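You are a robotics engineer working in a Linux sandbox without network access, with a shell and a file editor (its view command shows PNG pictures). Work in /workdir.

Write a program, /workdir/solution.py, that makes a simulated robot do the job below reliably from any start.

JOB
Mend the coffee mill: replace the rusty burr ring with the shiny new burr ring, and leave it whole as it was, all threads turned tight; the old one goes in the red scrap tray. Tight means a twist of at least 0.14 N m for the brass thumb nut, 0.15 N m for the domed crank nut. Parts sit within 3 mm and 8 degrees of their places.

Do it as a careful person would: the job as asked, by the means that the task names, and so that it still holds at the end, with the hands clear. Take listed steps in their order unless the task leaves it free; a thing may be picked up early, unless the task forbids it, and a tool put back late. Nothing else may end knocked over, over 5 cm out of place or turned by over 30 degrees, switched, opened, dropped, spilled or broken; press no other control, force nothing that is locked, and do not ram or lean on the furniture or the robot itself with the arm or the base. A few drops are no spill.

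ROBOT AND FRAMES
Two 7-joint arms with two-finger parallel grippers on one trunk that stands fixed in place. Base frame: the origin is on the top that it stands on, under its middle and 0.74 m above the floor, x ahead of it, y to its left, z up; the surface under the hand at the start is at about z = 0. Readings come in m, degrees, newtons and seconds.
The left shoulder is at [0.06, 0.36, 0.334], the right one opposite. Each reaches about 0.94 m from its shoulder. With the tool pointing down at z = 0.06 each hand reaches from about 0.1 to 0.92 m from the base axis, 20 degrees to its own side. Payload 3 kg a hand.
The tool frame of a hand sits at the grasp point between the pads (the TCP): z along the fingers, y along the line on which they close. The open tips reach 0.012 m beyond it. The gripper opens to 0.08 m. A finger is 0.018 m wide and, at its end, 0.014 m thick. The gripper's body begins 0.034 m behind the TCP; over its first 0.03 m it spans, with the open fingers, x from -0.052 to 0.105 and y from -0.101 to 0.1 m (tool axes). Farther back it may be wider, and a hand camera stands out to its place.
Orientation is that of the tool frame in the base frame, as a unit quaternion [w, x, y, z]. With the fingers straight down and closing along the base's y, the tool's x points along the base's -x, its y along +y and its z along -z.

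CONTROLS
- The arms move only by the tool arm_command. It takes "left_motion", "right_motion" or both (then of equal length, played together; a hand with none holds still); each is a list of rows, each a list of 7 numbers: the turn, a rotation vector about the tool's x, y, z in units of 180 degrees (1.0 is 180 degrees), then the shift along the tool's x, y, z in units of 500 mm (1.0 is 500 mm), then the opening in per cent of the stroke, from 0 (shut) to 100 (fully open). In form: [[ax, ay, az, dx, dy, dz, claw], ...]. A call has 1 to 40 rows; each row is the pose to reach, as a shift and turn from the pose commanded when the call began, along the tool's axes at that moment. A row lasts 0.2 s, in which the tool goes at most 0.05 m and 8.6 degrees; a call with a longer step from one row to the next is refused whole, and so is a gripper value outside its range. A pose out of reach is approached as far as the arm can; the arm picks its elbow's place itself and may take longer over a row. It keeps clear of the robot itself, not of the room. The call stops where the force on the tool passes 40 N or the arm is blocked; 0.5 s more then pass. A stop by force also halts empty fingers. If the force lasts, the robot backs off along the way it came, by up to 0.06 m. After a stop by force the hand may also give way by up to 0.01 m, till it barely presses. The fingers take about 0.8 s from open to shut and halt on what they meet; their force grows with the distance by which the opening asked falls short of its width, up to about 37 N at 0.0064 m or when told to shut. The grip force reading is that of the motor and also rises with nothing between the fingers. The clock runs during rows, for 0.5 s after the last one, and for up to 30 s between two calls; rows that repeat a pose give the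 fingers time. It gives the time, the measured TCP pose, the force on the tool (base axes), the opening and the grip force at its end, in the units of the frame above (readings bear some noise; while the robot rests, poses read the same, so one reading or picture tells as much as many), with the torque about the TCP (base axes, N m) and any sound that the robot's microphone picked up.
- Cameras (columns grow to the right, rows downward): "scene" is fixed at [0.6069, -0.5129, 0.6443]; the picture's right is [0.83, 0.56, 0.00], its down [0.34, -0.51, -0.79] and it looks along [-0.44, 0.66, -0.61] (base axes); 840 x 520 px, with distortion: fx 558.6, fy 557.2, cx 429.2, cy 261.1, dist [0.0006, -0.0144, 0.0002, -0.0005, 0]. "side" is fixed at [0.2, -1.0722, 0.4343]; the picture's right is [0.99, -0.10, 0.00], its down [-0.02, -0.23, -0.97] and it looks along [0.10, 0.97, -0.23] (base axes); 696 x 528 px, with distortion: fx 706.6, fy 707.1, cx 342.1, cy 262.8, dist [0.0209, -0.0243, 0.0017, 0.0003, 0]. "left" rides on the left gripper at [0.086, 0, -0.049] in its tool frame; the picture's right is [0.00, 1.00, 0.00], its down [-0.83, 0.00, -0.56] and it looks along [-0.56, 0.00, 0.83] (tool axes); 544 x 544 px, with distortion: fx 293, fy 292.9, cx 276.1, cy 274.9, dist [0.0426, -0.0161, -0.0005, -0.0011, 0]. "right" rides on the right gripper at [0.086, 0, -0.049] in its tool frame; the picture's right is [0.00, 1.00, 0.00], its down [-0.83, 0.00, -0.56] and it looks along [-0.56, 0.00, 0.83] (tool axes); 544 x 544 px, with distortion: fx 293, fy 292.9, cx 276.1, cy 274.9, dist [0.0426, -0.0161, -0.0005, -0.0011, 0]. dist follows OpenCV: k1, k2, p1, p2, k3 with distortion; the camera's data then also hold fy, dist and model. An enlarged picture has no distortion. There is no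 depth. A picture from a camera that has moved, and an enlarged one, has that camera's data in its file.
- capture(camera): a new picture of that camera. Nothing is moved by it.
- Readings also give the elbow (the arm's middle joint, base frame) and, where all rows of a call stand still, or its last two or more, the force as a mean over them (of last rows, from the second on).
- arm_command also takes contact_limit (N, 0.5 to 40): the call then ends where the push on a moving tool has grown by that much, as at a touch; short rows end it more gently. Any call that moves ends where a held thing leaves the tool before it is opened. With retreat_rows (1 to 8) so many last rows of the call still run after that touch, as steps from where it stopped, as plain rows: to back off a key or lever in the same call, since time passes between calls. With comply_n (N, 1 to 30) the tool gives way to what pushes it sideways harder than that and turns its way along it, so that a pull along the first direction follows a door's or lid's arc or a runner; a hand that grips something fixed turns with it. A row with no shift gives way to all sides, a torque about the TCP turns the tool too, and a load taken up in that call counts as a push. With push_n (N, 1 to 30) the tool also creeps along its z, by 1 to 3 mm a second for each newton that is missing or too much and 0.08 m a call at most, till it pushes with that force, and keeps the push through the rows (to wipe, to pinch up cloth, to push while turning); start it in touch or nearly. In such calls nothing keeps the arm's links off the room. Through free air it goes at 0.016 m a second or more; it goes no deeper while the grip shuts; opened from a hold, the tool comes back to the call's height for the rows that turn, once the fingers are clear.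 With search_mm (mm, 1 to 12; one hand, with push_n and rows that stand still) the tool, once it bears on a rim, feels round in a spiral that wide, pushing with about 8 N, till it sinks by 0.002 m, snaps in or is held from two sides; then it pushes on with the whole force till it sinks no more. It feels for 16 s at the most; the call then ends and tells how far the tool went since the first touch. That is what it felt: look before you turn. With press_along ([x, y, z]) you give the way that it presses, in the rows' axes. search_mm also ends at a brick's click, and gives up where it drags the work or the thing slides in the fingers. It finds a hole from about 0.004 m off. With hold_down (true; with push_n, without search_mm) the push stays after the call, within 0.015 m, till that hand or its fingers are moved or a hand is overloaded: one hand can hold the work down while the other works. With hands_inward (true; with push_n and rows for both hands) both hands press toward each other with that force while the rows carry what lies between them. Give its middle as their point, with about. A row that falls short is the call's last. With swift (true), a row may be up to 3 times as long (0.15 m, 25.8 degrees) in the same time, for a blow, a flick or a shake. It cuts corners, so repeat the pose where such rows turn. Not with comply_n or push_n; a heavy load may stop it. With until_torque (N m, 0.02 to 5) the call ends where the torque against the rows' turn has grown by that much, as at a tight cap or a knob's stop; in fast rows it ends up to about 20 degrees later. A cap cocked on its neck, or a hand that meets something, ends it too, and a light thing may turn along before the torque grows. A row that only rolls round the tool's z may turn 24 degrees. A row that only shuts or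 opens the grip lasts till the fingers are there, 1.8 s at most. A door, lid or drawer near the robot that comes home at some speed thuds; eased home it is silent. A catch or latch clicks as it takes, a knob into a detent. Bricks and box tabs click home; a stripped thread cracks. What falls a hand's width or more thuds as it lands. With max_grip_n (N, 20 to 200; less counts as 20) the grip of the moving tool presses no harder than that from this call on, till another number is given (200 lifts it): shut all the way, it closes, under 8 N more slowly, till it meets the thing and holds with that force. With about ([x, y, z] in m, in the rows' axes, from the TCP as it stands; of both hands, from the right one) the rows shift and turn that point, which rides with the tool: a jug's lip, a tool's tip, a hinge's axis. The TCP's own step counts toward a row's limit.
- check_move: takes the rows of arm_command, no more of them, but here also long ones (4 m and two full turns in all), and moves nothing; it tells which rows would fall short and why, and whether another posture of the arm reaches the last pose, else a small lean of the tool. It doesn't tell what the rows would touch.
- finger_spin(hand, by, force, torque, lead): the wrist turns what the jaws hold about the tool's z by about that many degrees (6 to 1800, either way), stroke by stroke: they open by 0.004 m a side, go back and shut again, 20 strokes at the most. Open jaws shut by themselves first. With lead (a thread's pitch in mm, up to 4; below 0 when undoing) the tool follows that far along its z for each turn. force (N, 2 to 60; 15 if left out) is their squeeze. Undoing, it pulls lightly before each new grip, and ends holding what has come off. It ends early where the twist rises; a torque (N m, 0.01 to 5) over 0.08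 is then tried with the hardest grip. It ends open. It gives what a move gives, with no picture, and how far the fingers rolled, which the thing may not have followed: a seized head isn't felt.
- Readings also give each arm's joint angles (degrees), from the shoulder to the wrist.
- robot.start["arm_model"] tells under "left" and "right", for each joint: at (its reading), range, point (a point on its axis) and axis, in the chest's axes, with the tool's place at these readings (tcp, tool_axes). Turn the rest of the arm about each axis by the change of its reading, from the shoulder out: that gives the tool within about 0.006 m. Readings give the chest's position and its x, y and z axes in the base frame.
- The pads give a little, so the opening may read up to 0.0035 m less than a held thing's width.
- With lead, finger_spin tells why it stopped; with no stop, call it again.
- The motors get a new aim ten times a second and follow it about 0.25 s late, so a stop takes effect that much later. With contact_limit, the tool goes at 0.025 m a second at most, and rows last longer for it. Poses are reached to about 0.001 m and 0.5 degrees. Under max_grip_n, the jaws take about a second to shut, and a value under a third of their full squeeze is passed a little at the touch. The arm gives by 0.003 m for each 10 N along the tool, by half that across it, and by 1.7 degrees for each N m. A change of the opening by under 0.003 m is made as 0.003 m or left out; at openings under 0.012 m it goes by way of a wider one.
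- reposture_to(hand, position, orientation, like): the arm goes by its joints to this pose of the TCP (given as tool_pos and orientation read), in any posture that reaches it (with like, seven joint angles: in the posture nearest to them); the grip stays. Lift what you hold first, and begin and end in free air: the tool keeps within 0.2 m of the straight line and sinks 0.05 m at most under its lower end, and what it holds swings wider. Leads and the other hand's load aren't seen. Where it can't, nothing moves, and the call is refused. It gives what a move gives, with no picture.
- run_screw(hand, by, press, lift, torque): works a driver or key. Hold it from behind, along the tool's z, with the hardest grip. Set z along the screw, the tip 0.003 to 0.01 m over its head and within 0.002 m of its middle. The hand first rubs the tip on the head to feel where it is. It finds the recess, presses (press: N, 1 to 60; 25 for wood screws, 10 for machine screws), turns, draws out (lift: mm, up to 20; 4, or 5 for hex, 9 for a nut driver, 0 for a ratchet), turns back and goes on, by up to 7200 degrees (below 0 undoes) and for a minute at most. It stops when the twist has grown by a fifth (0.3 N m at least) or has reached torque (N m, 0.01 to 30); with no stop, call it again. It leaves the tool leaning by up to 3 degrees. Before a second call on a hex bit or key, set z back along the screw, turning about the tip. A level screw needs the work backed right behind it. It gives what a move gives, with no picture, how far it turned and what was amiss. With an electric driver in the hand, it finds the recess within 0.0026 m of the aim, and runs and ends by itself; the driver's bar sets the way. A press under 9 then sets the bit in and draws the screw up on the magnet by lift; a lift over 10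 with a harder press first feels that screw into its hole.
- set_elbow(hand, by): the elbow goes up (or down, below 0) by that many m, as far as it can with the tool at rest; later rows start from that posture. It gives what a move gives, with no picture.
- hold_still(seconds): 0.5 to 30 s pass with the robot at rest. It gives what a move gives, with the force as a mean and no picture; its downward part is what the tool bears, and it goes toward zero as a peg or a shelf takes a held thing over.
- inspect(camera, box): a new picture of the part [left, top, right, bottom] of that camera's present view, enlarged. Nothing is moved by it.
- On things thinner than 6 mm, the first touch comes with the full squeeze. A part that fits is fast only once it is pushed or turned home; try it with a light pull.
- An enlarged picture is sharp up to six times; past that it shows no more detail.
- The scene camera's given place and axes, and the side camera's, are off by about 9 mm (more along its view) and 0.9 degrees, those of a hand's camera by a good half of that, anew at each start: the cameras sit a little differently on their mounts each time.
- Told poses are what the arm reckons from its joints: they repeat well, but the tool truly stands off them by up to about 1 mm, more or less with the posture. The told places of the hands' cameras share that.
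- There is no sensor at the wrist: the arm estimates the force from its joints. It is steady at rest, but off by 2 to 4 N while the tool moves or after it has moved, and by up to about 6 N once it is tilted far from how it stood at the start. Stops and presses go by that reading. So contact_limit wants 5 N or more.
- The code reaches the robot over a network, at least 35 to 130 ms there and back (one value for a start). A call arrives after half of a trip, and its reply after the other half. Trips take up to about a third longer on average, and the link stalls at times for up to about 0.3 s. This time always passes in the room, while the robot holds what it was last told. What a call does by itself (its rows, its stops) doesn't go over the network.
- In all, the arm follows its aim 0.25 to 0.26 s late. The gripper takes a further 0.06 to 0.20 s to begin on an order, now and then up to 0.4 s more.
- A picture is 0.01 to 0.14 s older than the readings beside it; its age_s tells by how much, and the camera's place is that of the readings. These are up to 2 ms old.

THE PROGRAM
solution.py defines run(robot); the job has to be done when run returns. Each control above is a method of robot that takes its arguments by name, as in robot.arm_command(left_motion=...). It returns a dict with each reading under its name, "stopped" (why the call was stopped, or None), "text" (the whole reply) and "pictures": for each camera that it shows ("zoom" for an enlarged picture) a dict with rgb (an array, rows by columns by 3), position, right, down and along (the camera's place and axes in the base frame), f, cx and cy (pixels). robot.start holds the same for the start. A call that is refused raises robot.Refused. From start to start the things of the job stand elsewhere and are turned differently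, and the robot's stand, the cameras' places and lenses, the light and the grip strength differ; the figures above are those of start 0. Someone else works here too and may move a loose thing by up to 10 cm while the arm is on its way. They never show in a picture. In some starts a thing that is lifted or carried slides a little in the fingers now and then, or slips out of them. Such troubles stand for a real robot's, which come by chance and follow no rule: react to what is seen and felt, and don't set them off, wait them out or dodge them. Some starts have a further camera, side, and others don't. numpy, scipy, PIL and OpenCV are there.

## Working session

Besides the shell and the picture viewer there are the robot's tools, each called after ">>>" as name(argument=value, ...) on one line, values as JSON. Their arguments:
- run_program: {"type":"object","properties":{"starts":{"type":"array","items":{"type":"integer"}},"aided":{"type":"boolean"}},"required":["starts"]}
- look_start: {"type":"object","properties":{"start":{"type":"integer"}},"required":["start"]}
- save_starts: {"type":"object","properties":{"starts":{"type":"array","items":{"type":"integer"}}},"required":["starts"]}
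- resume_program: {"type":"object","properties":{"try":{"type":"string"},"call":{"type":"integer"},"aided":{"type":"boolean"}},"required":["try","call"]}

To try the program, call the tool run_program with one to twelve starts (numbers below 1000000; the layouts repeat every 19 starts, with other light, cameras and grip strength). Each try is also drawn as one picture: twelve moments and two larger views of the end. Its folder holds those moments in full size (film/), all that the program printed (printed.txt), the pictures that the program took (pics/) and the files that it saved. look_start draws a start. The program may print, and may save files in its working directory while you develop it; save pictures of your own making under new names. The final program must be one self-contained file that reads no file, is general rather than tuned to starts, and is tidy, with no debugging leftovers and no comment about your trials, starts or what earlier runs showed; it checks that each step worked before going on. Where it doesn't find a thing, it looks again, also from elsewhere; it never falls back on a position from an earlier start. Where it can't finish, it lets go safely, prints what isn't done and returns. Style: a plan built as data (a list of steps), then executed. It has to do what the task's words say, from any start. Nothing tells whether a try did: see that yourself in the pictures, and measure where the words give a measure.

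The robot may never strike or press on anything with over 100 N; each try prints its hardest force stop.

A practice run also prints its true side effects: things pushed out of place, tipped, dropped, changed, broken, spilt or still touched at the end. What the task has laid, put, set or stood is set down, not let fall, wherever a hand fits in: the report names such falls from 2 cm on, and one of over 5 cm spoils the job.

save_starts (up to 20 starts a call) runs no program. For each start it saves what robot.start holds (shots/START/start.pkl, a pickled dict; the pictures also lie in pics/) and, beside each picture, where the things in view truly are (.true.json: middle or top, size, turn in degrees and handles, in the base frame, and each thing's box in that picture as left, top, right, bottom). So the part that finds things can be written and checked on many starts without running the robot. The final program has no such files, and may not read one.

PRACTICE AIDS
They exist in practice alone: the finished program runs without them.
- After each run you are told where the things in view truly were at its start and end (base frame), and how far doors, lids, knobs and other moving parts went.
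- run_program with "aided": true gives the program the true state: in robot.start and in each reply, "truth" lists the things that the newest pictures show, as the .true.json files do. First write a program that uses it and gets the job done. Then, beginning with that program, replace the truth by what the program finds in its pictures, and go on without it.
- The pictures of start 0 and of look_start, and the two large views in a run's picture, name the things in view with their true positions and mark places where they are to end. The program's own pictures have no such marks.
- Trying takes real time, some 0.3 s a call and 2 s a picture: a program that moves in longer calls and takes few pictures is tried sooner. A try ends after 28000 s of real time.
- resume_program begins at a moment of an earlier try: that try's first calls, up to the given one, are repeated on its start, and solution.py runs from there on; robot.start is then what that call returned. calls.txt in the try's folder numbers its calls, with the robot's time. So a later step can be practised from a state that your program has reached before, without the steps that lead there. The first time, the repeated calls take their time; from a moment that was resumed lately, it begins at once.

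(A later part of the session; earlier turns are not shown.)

>>> run_program(starts=[101,85,86,87,88,90], aided=true)

```text
start 101: the program ran to its end; ended at 1251 s after 611 calls; force stops 0; side effects: none; picture: runs/063_start101/film.png
truly, at the start (base frame, m): coffee mill box middle [0.272, 0.172, 0.087], turned -85.0 degrees; grounds drawer middle [0.256, 0.17, 0.031], turned -85.0 degrees; shiny new burr ring middle [0.055, 0.222, 0.011], turned -87.0 degrees; copper hopper middle [0.272, 0.172, 0.118], turned -40.0 degrees; mill crank middle [0.276, 0.131, 0.166], turned -85.0 degrees; brass thumb nut middle [0.324, 0.128, 0.103], turned -85.0 degrees; brass thumb nut middle [0.22, 0.215, 0.103], turned -85.0 degrees; domed crank nut middle [0.272, 0.172, 0.171], turned -85.0 degrees; rusty burr ring middle [0.272, 0.172, 0.093], turned -85.0 degrees; scrap top [0.276, -0.087, 0.004], turned -102.0 degrees; leaflet middle [0.596, 0.171, 0.133], turned -93.0 degrees
truly, at the end (base frame, m): coffee mill box middle [0.272, 0.171, 0.087], turned -86.0 degrees; grounds drawer middle [0.256, 0.17, 0.031], turned -86.0 degrees; shiny new burr ring middle [0.272, 0.171, 0.093], turned 95.0 degrees; copper hopper middle [0.272, 0.171, 0.118], turned -41.0 degrees; mill crank middle [0.275, 0.131, 0.166], turned -86.0 degrees; brass thumb nut middle [0.324, 0.127, 0.103], turned -131.0 degrees; brass thumb nut middle [0.221, 0.215, 0.103], turned -159.0 degrees; domed crank nut middle [0.272, 0.171, 0.17], turned 169.0 degrees; rusty burr ring middle [0.274, -0.086, 0.015], turned -180.0 degrees; scrap top [0.276, -0.087, 0.004], turned -102.0 degrees
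The mill is mended.

start 85: the program ran to its end; ended at 1229 s after 606 calls; force stops 0; side effects: none; picture: runs/063_start85/film.png
truly, at the start (base frame, m): coffee mill box middle [0.185, 0.121, 0.087], turned -42.0 degrees; grounds drawer middle [0.174, 0.109, 0.031], turned -42.0 degrees; shiny new burr ring middle [0.388, 0.109, 0.011], turned 154.0 degrees; copper hopper middle [0.185, 0.121, 0.118], turned 3.0 degrees; mill crank middle [0.214, 0.093, 0.166], turned -42.0 degrees; brass thumb nut middle [0.253, 0.124, 0.103], turned -42.0 degrees; brass thumb nut middle [0.117, 0.118, 0.103], turned -42.0 degrees; domed crank nut middle [0.185, 0.121, 0.171], turned -42.0 degrees; scrap top [0.251, -0.158, 0.004], turned -53.0 degrees; leaflet middle [0.573, 0.0, 0.133], turned -83.0 degrees
truly, at the end (base frame, m): coffee mill box middle [0.183, 0.121, 0.087], turned -42.0 degrees; grounds drawer middle [0.173, 0.11, 0.031], turned -42.0 degrees; shiny new burr ring middle [0.183, 0.121, 0.093], turned -42.0 degrees; copper hopper middle [0.184, 0.122, 0.118], turned 3.0 degrees; mill crank middle [0.214, 0.095, 0.166], turned -41.0 degrees; brass thumb nut middle [0.251, 0.125, 0.103], turned 62.0 degrees; brass thumb nut middle [0.115, 0.117, 0.103], turned -87.0 degrees; domed crank nut middle [0.183, 0.121, 0.17], turned -125.0 degrees; rusty burr ring middle [0.25, -0.157, 0.015], turned 30.0 degrees; scrap top [0.25, -0.158, 0.004], turned -53.0 degrees
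take off the crank: the right arm was stopped: stopped (right hand): the held thing left the tool; the commanded pose is now the measured one
The mill is mended.

start 86: the program ran to its end; ended at 1362 s after 678 calls; force stops 0; side effects: none; picture: runs/063_start86/film.png
truly, at the start (base frame, m): coffee mill box middle [0.136, 0.149, 0.087], turned -107.0 degrees; shiny new burr ring middle [0.194, -0.026, 0.011], turned 159.0 degrees; copper hopper middle [0.136, 0.149, 0.118], turned -62.0 degrees; mill crank middle [0.125, 0.11, 0.166], turned -107.0 degrees; brass thumb nut middle [0.169, 0.09, 0.103], turned -107.0 degrees; brass thumb nut middle [0.104, 0.209, 0.103], turned -107.0 degrees; domed crank nut middle [0.136, 0.149, 0.171], turned -107.0 degrees; scrap top [0.382, 0.053, 0.004], turned -77.0 degrees; leaflet middle [0.598, 0.022, 0.133], turned -83.0 degrees; red scrap tray middle [0.382, 0.053, 0.011], turned -77.0 degrees
truly, at the end (base frame, m): coffee mill box middle [0.132, 0.15, 0.087], turned -100.0 degrees; shiny new burr ring middle [0.133, 0.15, 0.093], turned 80.0 degrees; copper hopper middle [0.132, 0.15, 0.118], turned -55.0 degrees; mill crank middle [0.125, 0.11, 0.165], turned -100.0 degrees; brass thumb nut middle [0.171, 0.094, 0.103], turned 8.0 degrees; brass thumb nut middle [0.093, 0.206, 0.103], turned -141.0 degrees; domed crank nut middle [0.132, 0.15, 0.17], turned 155.0 degrees; rusty burr ring middle [0.382, 0.053, 0.015], turned 60.0 degrees; scrap top [0.382, 0.053, 0.004], turned -77.0 degrees; leaflet middle [0.598, 0.022, 0.133], turned -83.0 degrees
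The mill is mended.

start 87: the program ran to its end; ended at 1228 s after 576 calls; force stops 0; side effects: none; picture: runs/063_start87/film.png
truly, at the start (base frame, m): coffee mill box middle [0.271, 0.345, 0.087], turned -133.0 degrees; grounds drawer middle [0.26, 0.356, 0.031], turned -133.0 degrees; shiny new burr ring middle [0.381, 0.139, 0.011], turned 0.0 degrees; copper hopper middle [0.271, 0.345, 0.118], turned -88.0 degrees; mill crank middle [0.244, 0.316, 0.166], turned -133.0 degrees; brass thumb nut middle [0.274, 0.277, 0.103], turned -133.0 degrees; brass thumb nut middle [0.269, 0.413, 0.103], turned -133.0 degrees; domed crank nut middle [0.271, 0.345, 0.171], turned -133.0 degrees; rusty burr ring middle [0.271, 0.345, 0.093], turned -133.0 degrees; scrap top [0.168, 0.023, 0.004], turned -121.0 degrees; leaflet middle [0.562, 0.236, 0.133], turned -94.0 degrees
truly, at the end (base frame, m): coffee mill box middle [0.271, 0.346, 0.087], turned -133.0 degrees; grounds drawer middle [0.26, 0.357, 0.031], turned -133.0 degrees; shiny new burr ring middle [0.272, 0.346, 0.093], turned -133.0 degrees; copper hopper middle [0.272, 0.346, 0.118], turned -88.0 degrees; mill crank middle [0.244, 0.315, 0.165], turned -132.0 degrees; brass thumb nut middle [0.274, 0.278, 0.103], turned 127.0 degrees; brass thumb nut middle [0.269, 0.414, 0.103], turned 166.0 degrees; domed crank nut middle [0.271, 0.346, 0.17], turned 137.0 degrees; rusty burr ring middle [0.166, 0.024, 0.015], turned -120.0 degrees; scrap top [0.168, 0.023, 0.004], turned -121.0 degrees
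The mill is mended.

start 88: the program ran to its end; ended at 1436 s after 733 calls; force stops 0; side effects: none; picture: runs/063_start88/film.png
truly, at the start (base frame, m): coffee mill box middle [0.178, 0.181, 0.087], turned -112.0 degrees; grounds drawer middle [0.163, 0.187, 0.031], turned -112.0 degrees; shiny new burr ring middle [0.316, -0.047, 0.011], turned -126.0 degrees; copper hopper middle [0.178, 0.181, 0.118], turned -67.0 degrees; mill crank middle [0.162, 0.143, 0.166], turned -112.0 degrees; brass thumb nut middle [0.204, 0.118, 0.103], turned -112.0 degrees; brass thumb nut middle [0.151, 0.243, 0.103], turned -112.0 degrees; domed crank nut middle [0.178, 0.181, 0.171], turned -112.0 degrees; rusty burr ring middle [0.178, 0.181, 0.093], turned -112.0 degrees; scrap top [0.062, -0.169, 0.004], turned 40.0 degrees; leaflet middle [0.517, -0.033, 0.133], turned -79.0 degrees
truly, at the end (base frame, m): coffee mill box middle [0.175, 0.18, 0.087], turned -119.0 degrees; grounds drawer middle [0.159, 0.188, 0.031], turned -119.0 degrees; shiny new burr ring middle [0.174, 0.18, 0.093], turned -119.0 degrees; copper hopper middle [0.175, 0.18, 0.118], turned 107.0 degrees; mill crank middle [0.155, 0.145, 0.166], turned -119.0 degrees; brass thumb nut middle [0.194, 0.115, 0.103], turned 11.0 degrees; brass thumb nut middle [0.155, 0.245, 0.103], turned 163.0 degrees; domed crank nut middle [0.175, 0.18, 0.17], turned 159.0 degrees; rusty burr ring middle [0.062, -0.17, 0.015], turned -120.0 degrees; scrap top [0.062, -0.169, 0.004], turned 40.0 degrees
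take off the crank: the right arm was stopped: stopped in row 4 (right hand): the held thing left the tool; the commanded pose is now the measured one
fit the hopper: the right arm was stopped: stopped in row 4 (right hand): the held thing left the tool; the commanded pose is now the measured one
The mill is mended.

start 90: the program ran to its end; ended at 1355 s after 620 calls; force stops 0; side effects: none; picture: runs/063_start90/film.png
truly, at the start (base frame, m): coffee mill box middle [0.171, 0.028, 0.087], turned -64.0 degrees; grounds drawer middle [0.157, 0.021, 0.031], turned -64.0 degrees; shiny new burr ring middle [0.031, -0.101, 0.011], turned -47.0 degrees; copper hopper middle [0.171, 0.028, 0.118], turned -19.0 degrees; mill crank middle [0.189, -0.009, 0.166], turned -64.0 degrees; brass thumb nut middle [0.235, 0.006, 0.103], turned -64.0 degrees; brass thumb nut middle [0.106, 0.05, 0.103], turned -64.0 degrees; domed crank nut middle [0.171, 0.028, 0.171], turned -64.0 degrees; rusty burr ring middle [0.171, 0.028, 0.093], turned -64.0 degrees; scrap top [0.394, 0.112, 0.004], turned 4.0 degrees; leaflet middle [0.62, 0.058, 0.133], turned -85.0 degrees
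truly, at the end (base frame, m): coffee mill box middle [0.165, 0.026, 0.087], turned -64.0 degrees; grounds drawer middle [0.15, 0.019, 0.031], turned -64.0 degrees; shiny new burr ring middle [0.164, 0.025, 0.093], turned 116.0 degrees; copper hopper middle [0.165, 0.025, 0.118], turned -19.0 degrees; mill crank middle [0.182, -0.011, 0.166], turned -64.0 degrees; brass thumb nut middle [0.229, 0.003, 0.103], turned -137.0 degrees; brass thumb nut middle [0.1, 0.048, 0.103], turned 80.0 degrees; domed crank nut middle [0.165, 0.026, 0.17], turned -143.0 degrees; rusty burr ring middle [0.394, 0.111, 0.015], turned 90.0 degrees; scrap top [0.394, 0.112, 0.004], turned 4.0 degrees; leaflet middle [0.62, 0.058, 0.133], turned -85.0 degrees
The mill is mended.
```

```bash
cd /workdir; ls; ls dev; wc -l dev/a[0-9]*_*.py; cat dev/mk.sh
```

```text
__pycache__
dev
pics
runs
shots
solution.py
start0
a1_frames.py
a2_shapes.py
a3_sight.py
a4_search.py
a5_reach.py
a6_arm.py
a7_things.py
a8_worker.py
a9_mender.py
ana.py
brief.sh
dbg.py
dl.sh
drop.py
droptest.sh
ed.py
lib0.py
mk.sh
mkx.sh
mock.py
mockall.sh
mont.py
nut.sh
p1_geom.py
p2_arm.py
planmap.py
reachscan.py
res.py
sl.sh
slides.py
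tw.py
v.py
vlib.py
x_lib.py
x_s3.py
   107 dev/a1_frames.py
   137 dev/a2_shapes.py
   152 dev/a3_sight.py
    97 dev/a4_search.py
   176 dev/a5_reach.py
   114 dev/a6_arm.py
   131 dev/a7_things.py
   367 dev/a8_worker.py
   725 dev/a9_mender.py
  2006 total
#!/bin/bash
cd /workdir; cat dev/a[0-9]*_*.py > /tmp/final.py
if [ "$1" = final ]; then cp /tmp/final.py solution.py; else cat /tmp/final.py dev/dbg.py $1 > solution.py; fi; python3 -m py_compile solution.py; wc -l solution.py
```

```bash
cd /workdir; cat dev/a1_frames.py dev/a2_shapes.py dev/a3_sight.py
```

```text
"""Mend the coffee mill: strip it, swap the burr ring, build it up again and tighten the nuts."""
from collections import namedtuple
from contextlib import suppress
from functools import cached_property, partial
from itertools import product

import cv2
import numpy as np
from scipy.spatial import ConvexHull
from scipy.spatial.transform import Rotation

# ---------------------------------------------------------------- frames

UP = np.array([0.0, 0.0, 1.0])
FINGERS_DOWN = np.diag([-1.0, 1.0, -1.0])


def vec(x, y, z=0.0):
    return np.array([x, y, z], float)


def turn(axis, degrees):
    return Rotation.from_euler(axis, degrees, degrees=True).as_matrix()


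def heading(degrees):
    return vec(np.cos(np.radians(degrees)), np.sin(np.radians(degrees)))


def bearing(v):
    return np.degrees(np.arctan2(v[1], v[0]))


def wrap(degrees, period=360.0):
    return (degrees + period / 2) % period - period / 2


def unit(v):
    return v / np.maximum(np.linalg.norm(v, axis=-1, keepdims=True), 1e-12)


def level_gap(a, b):
    return float(np.hypot(a[0] - b[0], a[1] - b[1]))


def rotvec(R):
    return Rotation.from_matrix(R).as_rotvec()


class Pose:
    """A rigid frame: origin p and axes R."""

    def __init__(self, p, R=np.eye(3)):
        self.p, self.R = np.array(p, float), np.array(R, float)

    def __matmul__(self, other):
        return Pose(self.p + self.R @ other.p, self.R @ other.R)

    def inv(self):
        return Pose(-self.R.T @ self.p, self.R.T)

    def out(self, points):
        return np.asarray(points, float) @ self.R.T + self.p

    def into(self, points):
        return (np.asarray(points, float) - self.p) @ self.R

    def shifted(self, by):
        return Pose(self.p + by, self.R)

    def raised(self, dz):
        return self.shifted(dz * UP)

    def at_height(self, z):
        return self.raised(z - self.p[2])

    def spun(self, degrees):
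        """Turned about the vertical through its own origin."""
        return Pose(self.p, turn('z', degrees) @ self.R)

    def nudged(self, twist):
        """Shifted and turned (a rotation vector) along its own axes."""
        return self @ Pose(twist[:3], Rotation.from_rotvec(twist[3:]).as_matrix())

    def toward(self, other, share):
        step = Rotation.from_rotvec(share * rotvec(self.R.T @ other.R)).as_matrix()
        return Pose(self.p + share * (other.p - self.p), self.R @ step)

    def angle_to(self, other):
        return float(np.degrees(np.linalg.norm(rotvec(self.R.T @ other.R))))

    @property
    def yaw(self):
        return bearing(self.R[:, 0])

    @property
    def tilt(self):
        return float(np.degrees(np.arccos(np.clip(self.R[2, 2], -1, 1))))


def standing(p, yaw=0.0):
    return Pose(p, turn('z', yaw))


def tool(p, yaw, tilt=0.0):
    """Fingers down, the camera looking toward yaw; a positive tilt swings the camera up over the TCP."""
    return Pose(p, turn('z', yaw) @ FINGERS_DOWN @ turn('y', tilt))


# ---------------------------------------------------------------- shapes of the things

class Shape:
    """Convex pieces (corners, planes) and the edges that a picture can show (two ends, two face normals)."""

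    def __init__(self, pieces=(), edges=()):
        self.pieces, self.edges = list(pieces), np.reshape(edges, (-1, 4, 3))

    def __add__(self, other):
        return Shape(self.pieces + other.pieces, np.concatenate([self.edges, other.edges]))

    def placed(self, pose):
        pieces = []
        for corners, planes in self.pieces:
            normals = planes[:, :3] @ pose.R.T
            pieces.append((pose.out(corners), np.c_[normals, planes[:, 3] - normals @ pose.p]))
        return Shape(pieces, np.concatenate([pose.out(self.edges[:, :2]), self.edges[:, 2:] @ pose.R.T], 1))

    def at(self, x, y, z=0.0):
        return self.placed(Pose((x, y, z)))

    def plain(self):
        """The same bulk, with no edges to match."""
        return Shape(self.pieces)

    @property
    def corners(self):
        return np.concatenate([corners for corners, _ in self.pieces])

    def distance(self, points):
        """A lower bound of the distance from each point."""
        nearest = np.full(points.shape[:-1], np.inf)
        for corners, planes in self.pieces:
            gap = np.linalg.norm(points - np.clip(points, corners.min(0), corners.max(0)), axis=-1)
            near = gap < 0.14
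            beyond = (points[near] @ planes[:, :3].T + planes[:, 3]).max(-1)
            gap[near] = np.where(beyond < 0, beyond, np.maximum(beyond, gap[near]))
            nearest = np.minimum(nearest, gap)
        return nearest

    def hides(self, points, eye):
        hidden = np.zeros(len(points), bool)
        for _, planes in self.pieces:
            near = points @ planes[:, :3].T + planes[:, 3] + 2e-4
            rise = planes[:, :3] @ eye + planes[:, 3] - near
            crossing = -near / np.where(np.abs(rise) < 1e-9, 1e-9, rise)
            enters = np.where(rise < 0, crossing, 0).max(1, initial=0)
            hidden |= enters < np.where(rise >= 0, crossing, 1).min(1, initial=1)
        return hidden


def solid(corners):
    hull = ConvexHull(corners)
    normals = hull.equations[:, :3]
    edges = [[*hull.points[np.delete(hull.simplices[face], k)], normals[face], normals[other]]
             for face in range(len(normals)) for k, other in enumerate(hull.neighbors[face])
             if other > face and normals[face] @ normals[other] < 0.99999]
    return Shape([(hull.points[hull.vertices], np.unique(hull.equations.round(7), axis=0))], edges)


def layer(outline, z):
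    return np.c_[outline, np.full(len(outline), z)]


def prism(outline, low, high):
    return solid(np.r_[layer(outline, low), layer(outline, high)])


def disc(radius, sides=32):
    return np.array([radius * heading(360 * i / sides)[:2] for i in range(sides)])


def oblong(length, width):
    return np.array([(1, 1), (-1, 1), (-1, -1), (1, -1)]) * [length / 2, width / 2]


def lathe(*profile, sides=32):
    """A convex body of revolution from (radius, height) pairs."""
    return solid(np.concatenate([layer(disc(radius, sides), z) for radius, z in profile]))


def rod(a, b, radius):
    ends = Rotation.align_vectors([b - a], [UP])[0].apply(layer(disc(radius, 10), 0))
    return solid(np.r_[a + ends, b + ends])


def mark(outline, z):
    """The rim of a hole or hollow in a level face."""
    points = layer(outline, z)
    return Shape(edges=[[a, b, UP, -UP] for a, b in zip(points, np.roll(points, -1, 0))])


def mirrored(quarter):
    quarter = np.array(quarter)
    half = np.r_[quarter, quarter[::-1] * [-1, 1]]
    return np.r_[half, -half]


STUD_REACH, STUD_BEARING, PLATE_TOP = 0.068, 45.0, 0.090
STUDS = [STUD_REACH * heading(STUD_BEARING + half_turn) for half_turn in (0, 180)]
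KNOB_REACH, PITCH, THREAD_LENGTH = 0.079, 0.001, 0.006

RING_OUTLINE = mirrored([(0.0228, 0.0), (0.0197, 0.0114), (0.0131, 0.018)])
RING = prism(RING_OUTLINE, 0, 0.022) + mark(disc(0.0138), 0.022)
THUMB_NUT = (lathe((0.007, 0), (0.007, 0.005)) + lathe((0.011, 0.004), (0.011, 0.016)) +
             mark(disc(0.0034, 16), 0) + mark(disc(0.0034, 16), 0.016))
DOME_NUT = (lathe((0.0078, 0), (0.0078, 0.006)) + lathe((0.012, 0.0052), (0.012, 0.0139)) +
            lathe((0.011, 0.013), (0.011, 0.017), (0.005, 0.0194), (0.001, 0.02)) + mark(disc(0.0034, 16), 0) + mark(disc(0.011), 0.017))
KNOB = (lathe((0.0058, 0.005), (0.0058, 0.014), sides=16) + mark(disc(0.008), 0.038) +
        lathe((0.0058, 0.0127), (0.012, 0.019), (0.012, 0.0318), (0.008, 0.038)))
CRANK = (lathe((0.01, 0), (0.01, 0.014)) + mark(oblong(0.008, 0.008), 0.014) +
         prism(oblong(0.084, 0.0112), 0, 0.0053).at(0.042, 0) + KNOB.at(KNOB_REACH, 0))
CUP = lathe((0.028, 0.022), (0.031, 0.04), (0.0317, 0.056), sides=48)
HOPPER = (prism(mirrored([(0.0788, 0.0088), (0.0768, 0.0108)]), 0, 0.005) + lathe((0.0294, 0.004), (0.0294, 0.016)) +
          lathe((0.028, 0.016), (0.028, 0.022)).plain() + CUP +
          mark(disc(0.0289, 48), 0.056) + mark(disc(0.01), 0.0567) +
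          mark(disc(0.0036, 16), 0.005).at(STUD_REACH, 0) + mark(disc(0.0036, 16), 0.005).at(-STUD_REACH, 0))
BOX = (prism(oblong(0.136, 0.136), 0, 0.008) + prism(oblong(0.116, 0.116), 0, 0.086) +
       prism(oblong(0.128, 0.128), 0.082, PLATE_TOP) + prism(oblong(0.016, 0.02), 0.023, 0.04).at(0, -0.066).plain() +
       lathe((0.005, 0.1), (0.005, 0.147), sides=16) + prism(oblong(0.007, 0.007), 0.146, 0.161) +
       lathe((0.003, 0.16), (0.003, 0.174), sides=16) +
       sum((lathe((0.003, 0.089), (0.003, 0.108), sides=16).at(*stud) for stud in STUDS), Shape()))
TRAY_FLOOR = 0.004
TRAY = (Shape(edges=prism(mirrored([(0.065, 0.042), (0.0627, 0.0477), (0.057, 0.05)]), 0, 0.022).edges) +
        sum((prism(oblong(0.116, 0.003), 0, 0.022).at(0, side * 0.048) + prism(oblong(0.003, 0.086), 0, 0.022).at(side * 0.063, 0)
             for side in (-1, 1)), Shape()).plain())
LEAFLET = solid([(x, y, z) for x in (-0.21, 0.21) for y, z in ((0, 0), (0.139, 0.265), (0.193, 0))])


def finger_shape(width):
    """Both fingers in the tool frame."""
    pad = prism(oblong(0.018, 0.014), -0.0063, 0.009).at(0, 0.007)
    stem = solid(np.r_[layer(oblong(0.018, 0.012) + [0, 0.01], -0.006), layer(oblong(0.024, 0.024) + [0, 0.032], -0.04)])
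    finger = (pad + stem).plain().at(0, width / 2)
    return finger + finger.placed(standing(np.zeros(3), 180))


# ---------------------------------------------------------------- matching shapes to pictures

LENS_DIP = 34.23
NOMINAL_MOUNT = Pose((0.0861, 0, -0.0497), turn('y', -LENS_DIP) @ turn('z', 90))
MOUNT_PLAY = np.array([0.004, 0.004, 0.007, 0.01, 0.01, 0.01])
ON_TABLE = np.array([0.02, 0.02, 0, 0, 0, 0.3])
ADRIFT = np.array([0.01, 0.01, 0.003, 0.12, 0.12, 0.3])
ON_SEAT = np.array([0.001, 0.001, 0.004, 0.05, 0.05, 0.2])
ONE_VIEW = np.array([0.002, 0.002, 0, 0, 0, 0])
SCAN_DIRECTIONS = 12


class View:
    """An undistorted picture of the hand camera, with the tool pose, the fingers and their load at that moment."""

    def __init__(self, picture, hand, mount):
        self.image = picture['rgb'].astype(np.float32)
        self.f, self.centre = picture['f'], np.array([picture['cx'], picture['cy']])
        axes = Rotation.from_matrix(np.array([picture['right'], picture['down'], picture['along']]).T).as_matrix()
        self.tool = Pose(picture['position'], axes) @ NOMINAL_MOUNT.inv()
        self.hand, self.mount = hand.placed(self.tool), mount
        self.soft = cv2.GaussianBlur(16 * np.sqrt(self.image + 6), (0, 0), 1.0)

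    @property
    def camera(self):
        return self.tool @ self.mount

    def pixels(self, points, camera=None):
        local = (camera or self.camera).into(points)
        return self.centre + self.f * local[..., :2] / np.maximum(local[..., 2:], 1e-3)

    def holds(self, pixels, border=3):
        return ((pixels > border) & (pixels < np.array(self.image.shape[1::-1]) - 1 - border)).all(-1)

    def outline(self, shape, others=Shape(), spacing=6.0):
        """Points along the edges of a placed shape that show here, and the directions across them in the picture."""
        eye = self.camera.p
        a, b, first, second = shape.edges.transpose(1, 0, 2)
        front = [((eye - a) * normal).sum(1) > 0 for normal in (first, second)]
        shown = (front[0] != front[1]) | (front[0] & ((first * second).sum(1) < 0.5))
        a, b = a[shown], b[shown]
        span = self.pixels(b) - self.pixels(a)
        ends = np.cumsum(np.minimum(np.linalg.norm(span, axis=1), 2000) + 1e-9)
        along = np.arange(spacing / 2, ends[-1] if len(ends) else 0, spacing)
        edge = np.searchsorted(ends, along)
        share = (ends[edge] - along) / np.diff(ends, prepend=0)[edge]
        points, across = a[edge] + share[:, None] * (b - a)[edge], unit(span[edge, ::-1] * [1, -1])
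        inside = self.holds(self.pixels(points))
        points, across = points[inside], across[inside]
        seen = ~(shape + others + self.hand).hides(points, eye)
        return points[seen], across[seen]

    @cached_property
    def edge_maps(self):
        """For each direction across an edge: how clearly (0 to 1) each pixel lies on such an edge."""
        down, right = np.gradient(self.soft, axis=(0, 1))
        squares = np.array([((x * right + y * down) ** 2).sum(2) for x, y in disc(1, 2 * SCAN_DIRECTIONS)[:SCAN_DIRECTIONS]], np.float32)
        along = np.roll(squares, SCAN_DIRECTIONS // 2, 0)
        return np.maximum(squares - 3 * along, 0) / (squares + along + 25)

    def edge_offsets(self, pixels, across, reach):
        """For each pixel: how far across the likeliest edge lies, and how sure (0 to 1) that edge is."""
        steps = np.arange(-np.ceil(reach) - 2, np.ceil(reach) + 3)
        line = pixels[:, None] + steps[:, None] * across[:, None]
        profile = 0
        for side in (-2, 0, 2):
            at = (line + side * (across[:, ::-1] * [1, -1])[:, None]).astype(np.float32)
            profile = profile + cv2.remap(self.soft, at, None, cv2.INTER_LINEAR, borderMode=cv2.BORDER_REPLICATE) / 3
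        slope = np.linalg.norm(profile[:, 2:] - profile[:, :-2], axis=2) / 2
        before, here, after = slope[:, :-2], slope[:, 1:-1], slope[:, 2:]
        sure = np.where((here >= before) & (here > after), here ** 2 / (here ** 2 + 36), 0)
        rows = np.arange(len(pixels))
        best = (sure * here ** 0.3 * np.exp(-0.5 * (steps[2:-2] / (0.7 * reach)) ** 2)).argmax(1)
        before, here, after = before[rows, best], here[rows, best], after[rows, best]
        return steps[2:-2][best] + 0.5 * (after - before) / np.maximum(2 * here - before - after, 1e-6), sure[rows, best]


def match(views, shape, pose, freedom, reach, others=Shape(), mount_play=np.zeros(6)):
    """Moves a shape (and, given mount_play, the camera on the hand) till its edges lie on those of the pictures.

    freedom is the expected error of the pose along and about its own axes, reach how far off (m) an edge may be at
    first. Gives the pose and the share of the shape's edges that the pictures bear out.
    """
    spread, mount = np.r_[freedom, mount_play], views[0].mount
    free, state, support = np.flatnonzero(spread), np.zeros(12), 0.0
    for gap in np.r_[np.geomspace(reach, 0.0006, 7), 0.0005, 0.0005]:
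        now = pose.nudged(state[:6])
        slopes, misses, weights, borne = [], [], [], []
        for view in views:
            view.mount = mount.nudged(state[6:])
            points, across = view.outline(shape.placed(now), others)
            if not len(points):
                continue
            pixels = view.pixels(points)
            span = max(2.5, gap * view.f / np.median(np.linalg.norm(points - view.camera.p, axis=1)))
            offset, sure = view.edge_offsets(pixels, across, span)
            moved = [view.pixels(pose.nudged(trial[:6]).out(now.into(points)), view.tool @ mount.nudged(trial[6:]))
                     for trial in state + 1e-5 * np.eye(12)[free]]
            slopes.append(((moved - pixels) * across).sum(2).T / 1e-5 / span)
            misses.append(offset / span)
            weights.append(sure)
            borne.extend(sure * (np.abs(offset) < 0.6 * span))
        if len(borne) < 12:
            return now, 0.0
        slopes, misses, weights, step = np.concatenate(slopes), np.concatenate(misses), np.concatenate(weights), np.zeros(len(free))
        for _ in range(4):
            weighted = slopes.T * weights / (1 + ((misses - slopes @ step) / 0.35) ** 2)
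            step = np.linalg.solve(weighted @ slopes + np.diag(spread[free] ** -2.0),
                                   weighted @ misses - state[free] / spread[free] ** 2)
        state[free] += step
        support = float(np.mean(borne))
    for view in views:
        view.mount = mount.nudged(state[6:])
    return pose.nudged(state[:6]), support


def evidence(views, shape, others):
    """How well (0 to 1) the pictures show a placed shape, by the direction of edges that they bear out least."""
    centre, score, shown, whole = standing(shape.corners.mean(0)), 0.0, 0, 1
    shape = shape.placed(centre.inv())
    for view in views:
        fitted = shape.placed(match([view], shape, centre, ONE_VIEW, 0.004, others)[0])
        points, across = view.outline(fitted, others)
        whole += len(view.outline(fitted)[0])
        if len(points):
            span = max(2.5, 0.0005 * view.f / np.linalg.norm(centre.p - view.camera.p))
            offset, sure = view.edge_offsets(view.pixels(points), across, span)
            weights = (across @ disc(1, 12)[:6].T) ** 4
            score += len(points) * ((sure * (np.abs(offset) < 0.6 * span)) @ weights / (weights.sum(0) + 1)).min()
            shown += len(points)
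    return score / np.sqrt((shown + 1) * whole)


def edge_scan(views, shape, places, yaws, step):
    """Tries a shape at each yaw and each of some places, a step apart; gives the best score (0 to 1) and its pose."""
    centre, scores, counts = places.mean(0), np.zeros((len(yaws), len(places))), np.zeros((len(yaws), 1))
    for view in views:
        scale = view.f / np.linalg.norm(centre - view.camera.p)
        blot = 2 * int(0.6 * step * scale) + 1
        maps = np.pad([cv2.blur(cv2.dilate(edges, np.ones((blot, blot))), (blot, blot)) for edges in view.edge_maps], [[0], [1], [1]])
        shifts = np.rint(view.pixels(places) - view.pixels(centre)).astype(int)
        for i, yaw in enumerate(yaws):
            points, across = view.outline(shape.placed(standing(centre, yaw)), spacing=1.5 * step * scale)
            directions = np.rint(np.arctan2(across[:, 1], across[:, 0]) / np.pi * SCAN_DIRECTIONS).astype(int) % SCAN_DIRECTIONS
            at = np.clip(np.rint(view.pixels(points)).astype(int)[:, None] + shifts + 1, 0, np.array(maps.shape[:0:-1]) - 1)
            scores[i] += maps[directions[:, None], at[..., 1], at[..., 0]].sum(0)
            counts[i] += len(points)
    scores /= counts + 5
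    yaw, place = np.unravel_index(scores.argmax(), scores.shape)
    return scores[yaw, place], standing(places[place], yaws[yaw])
```

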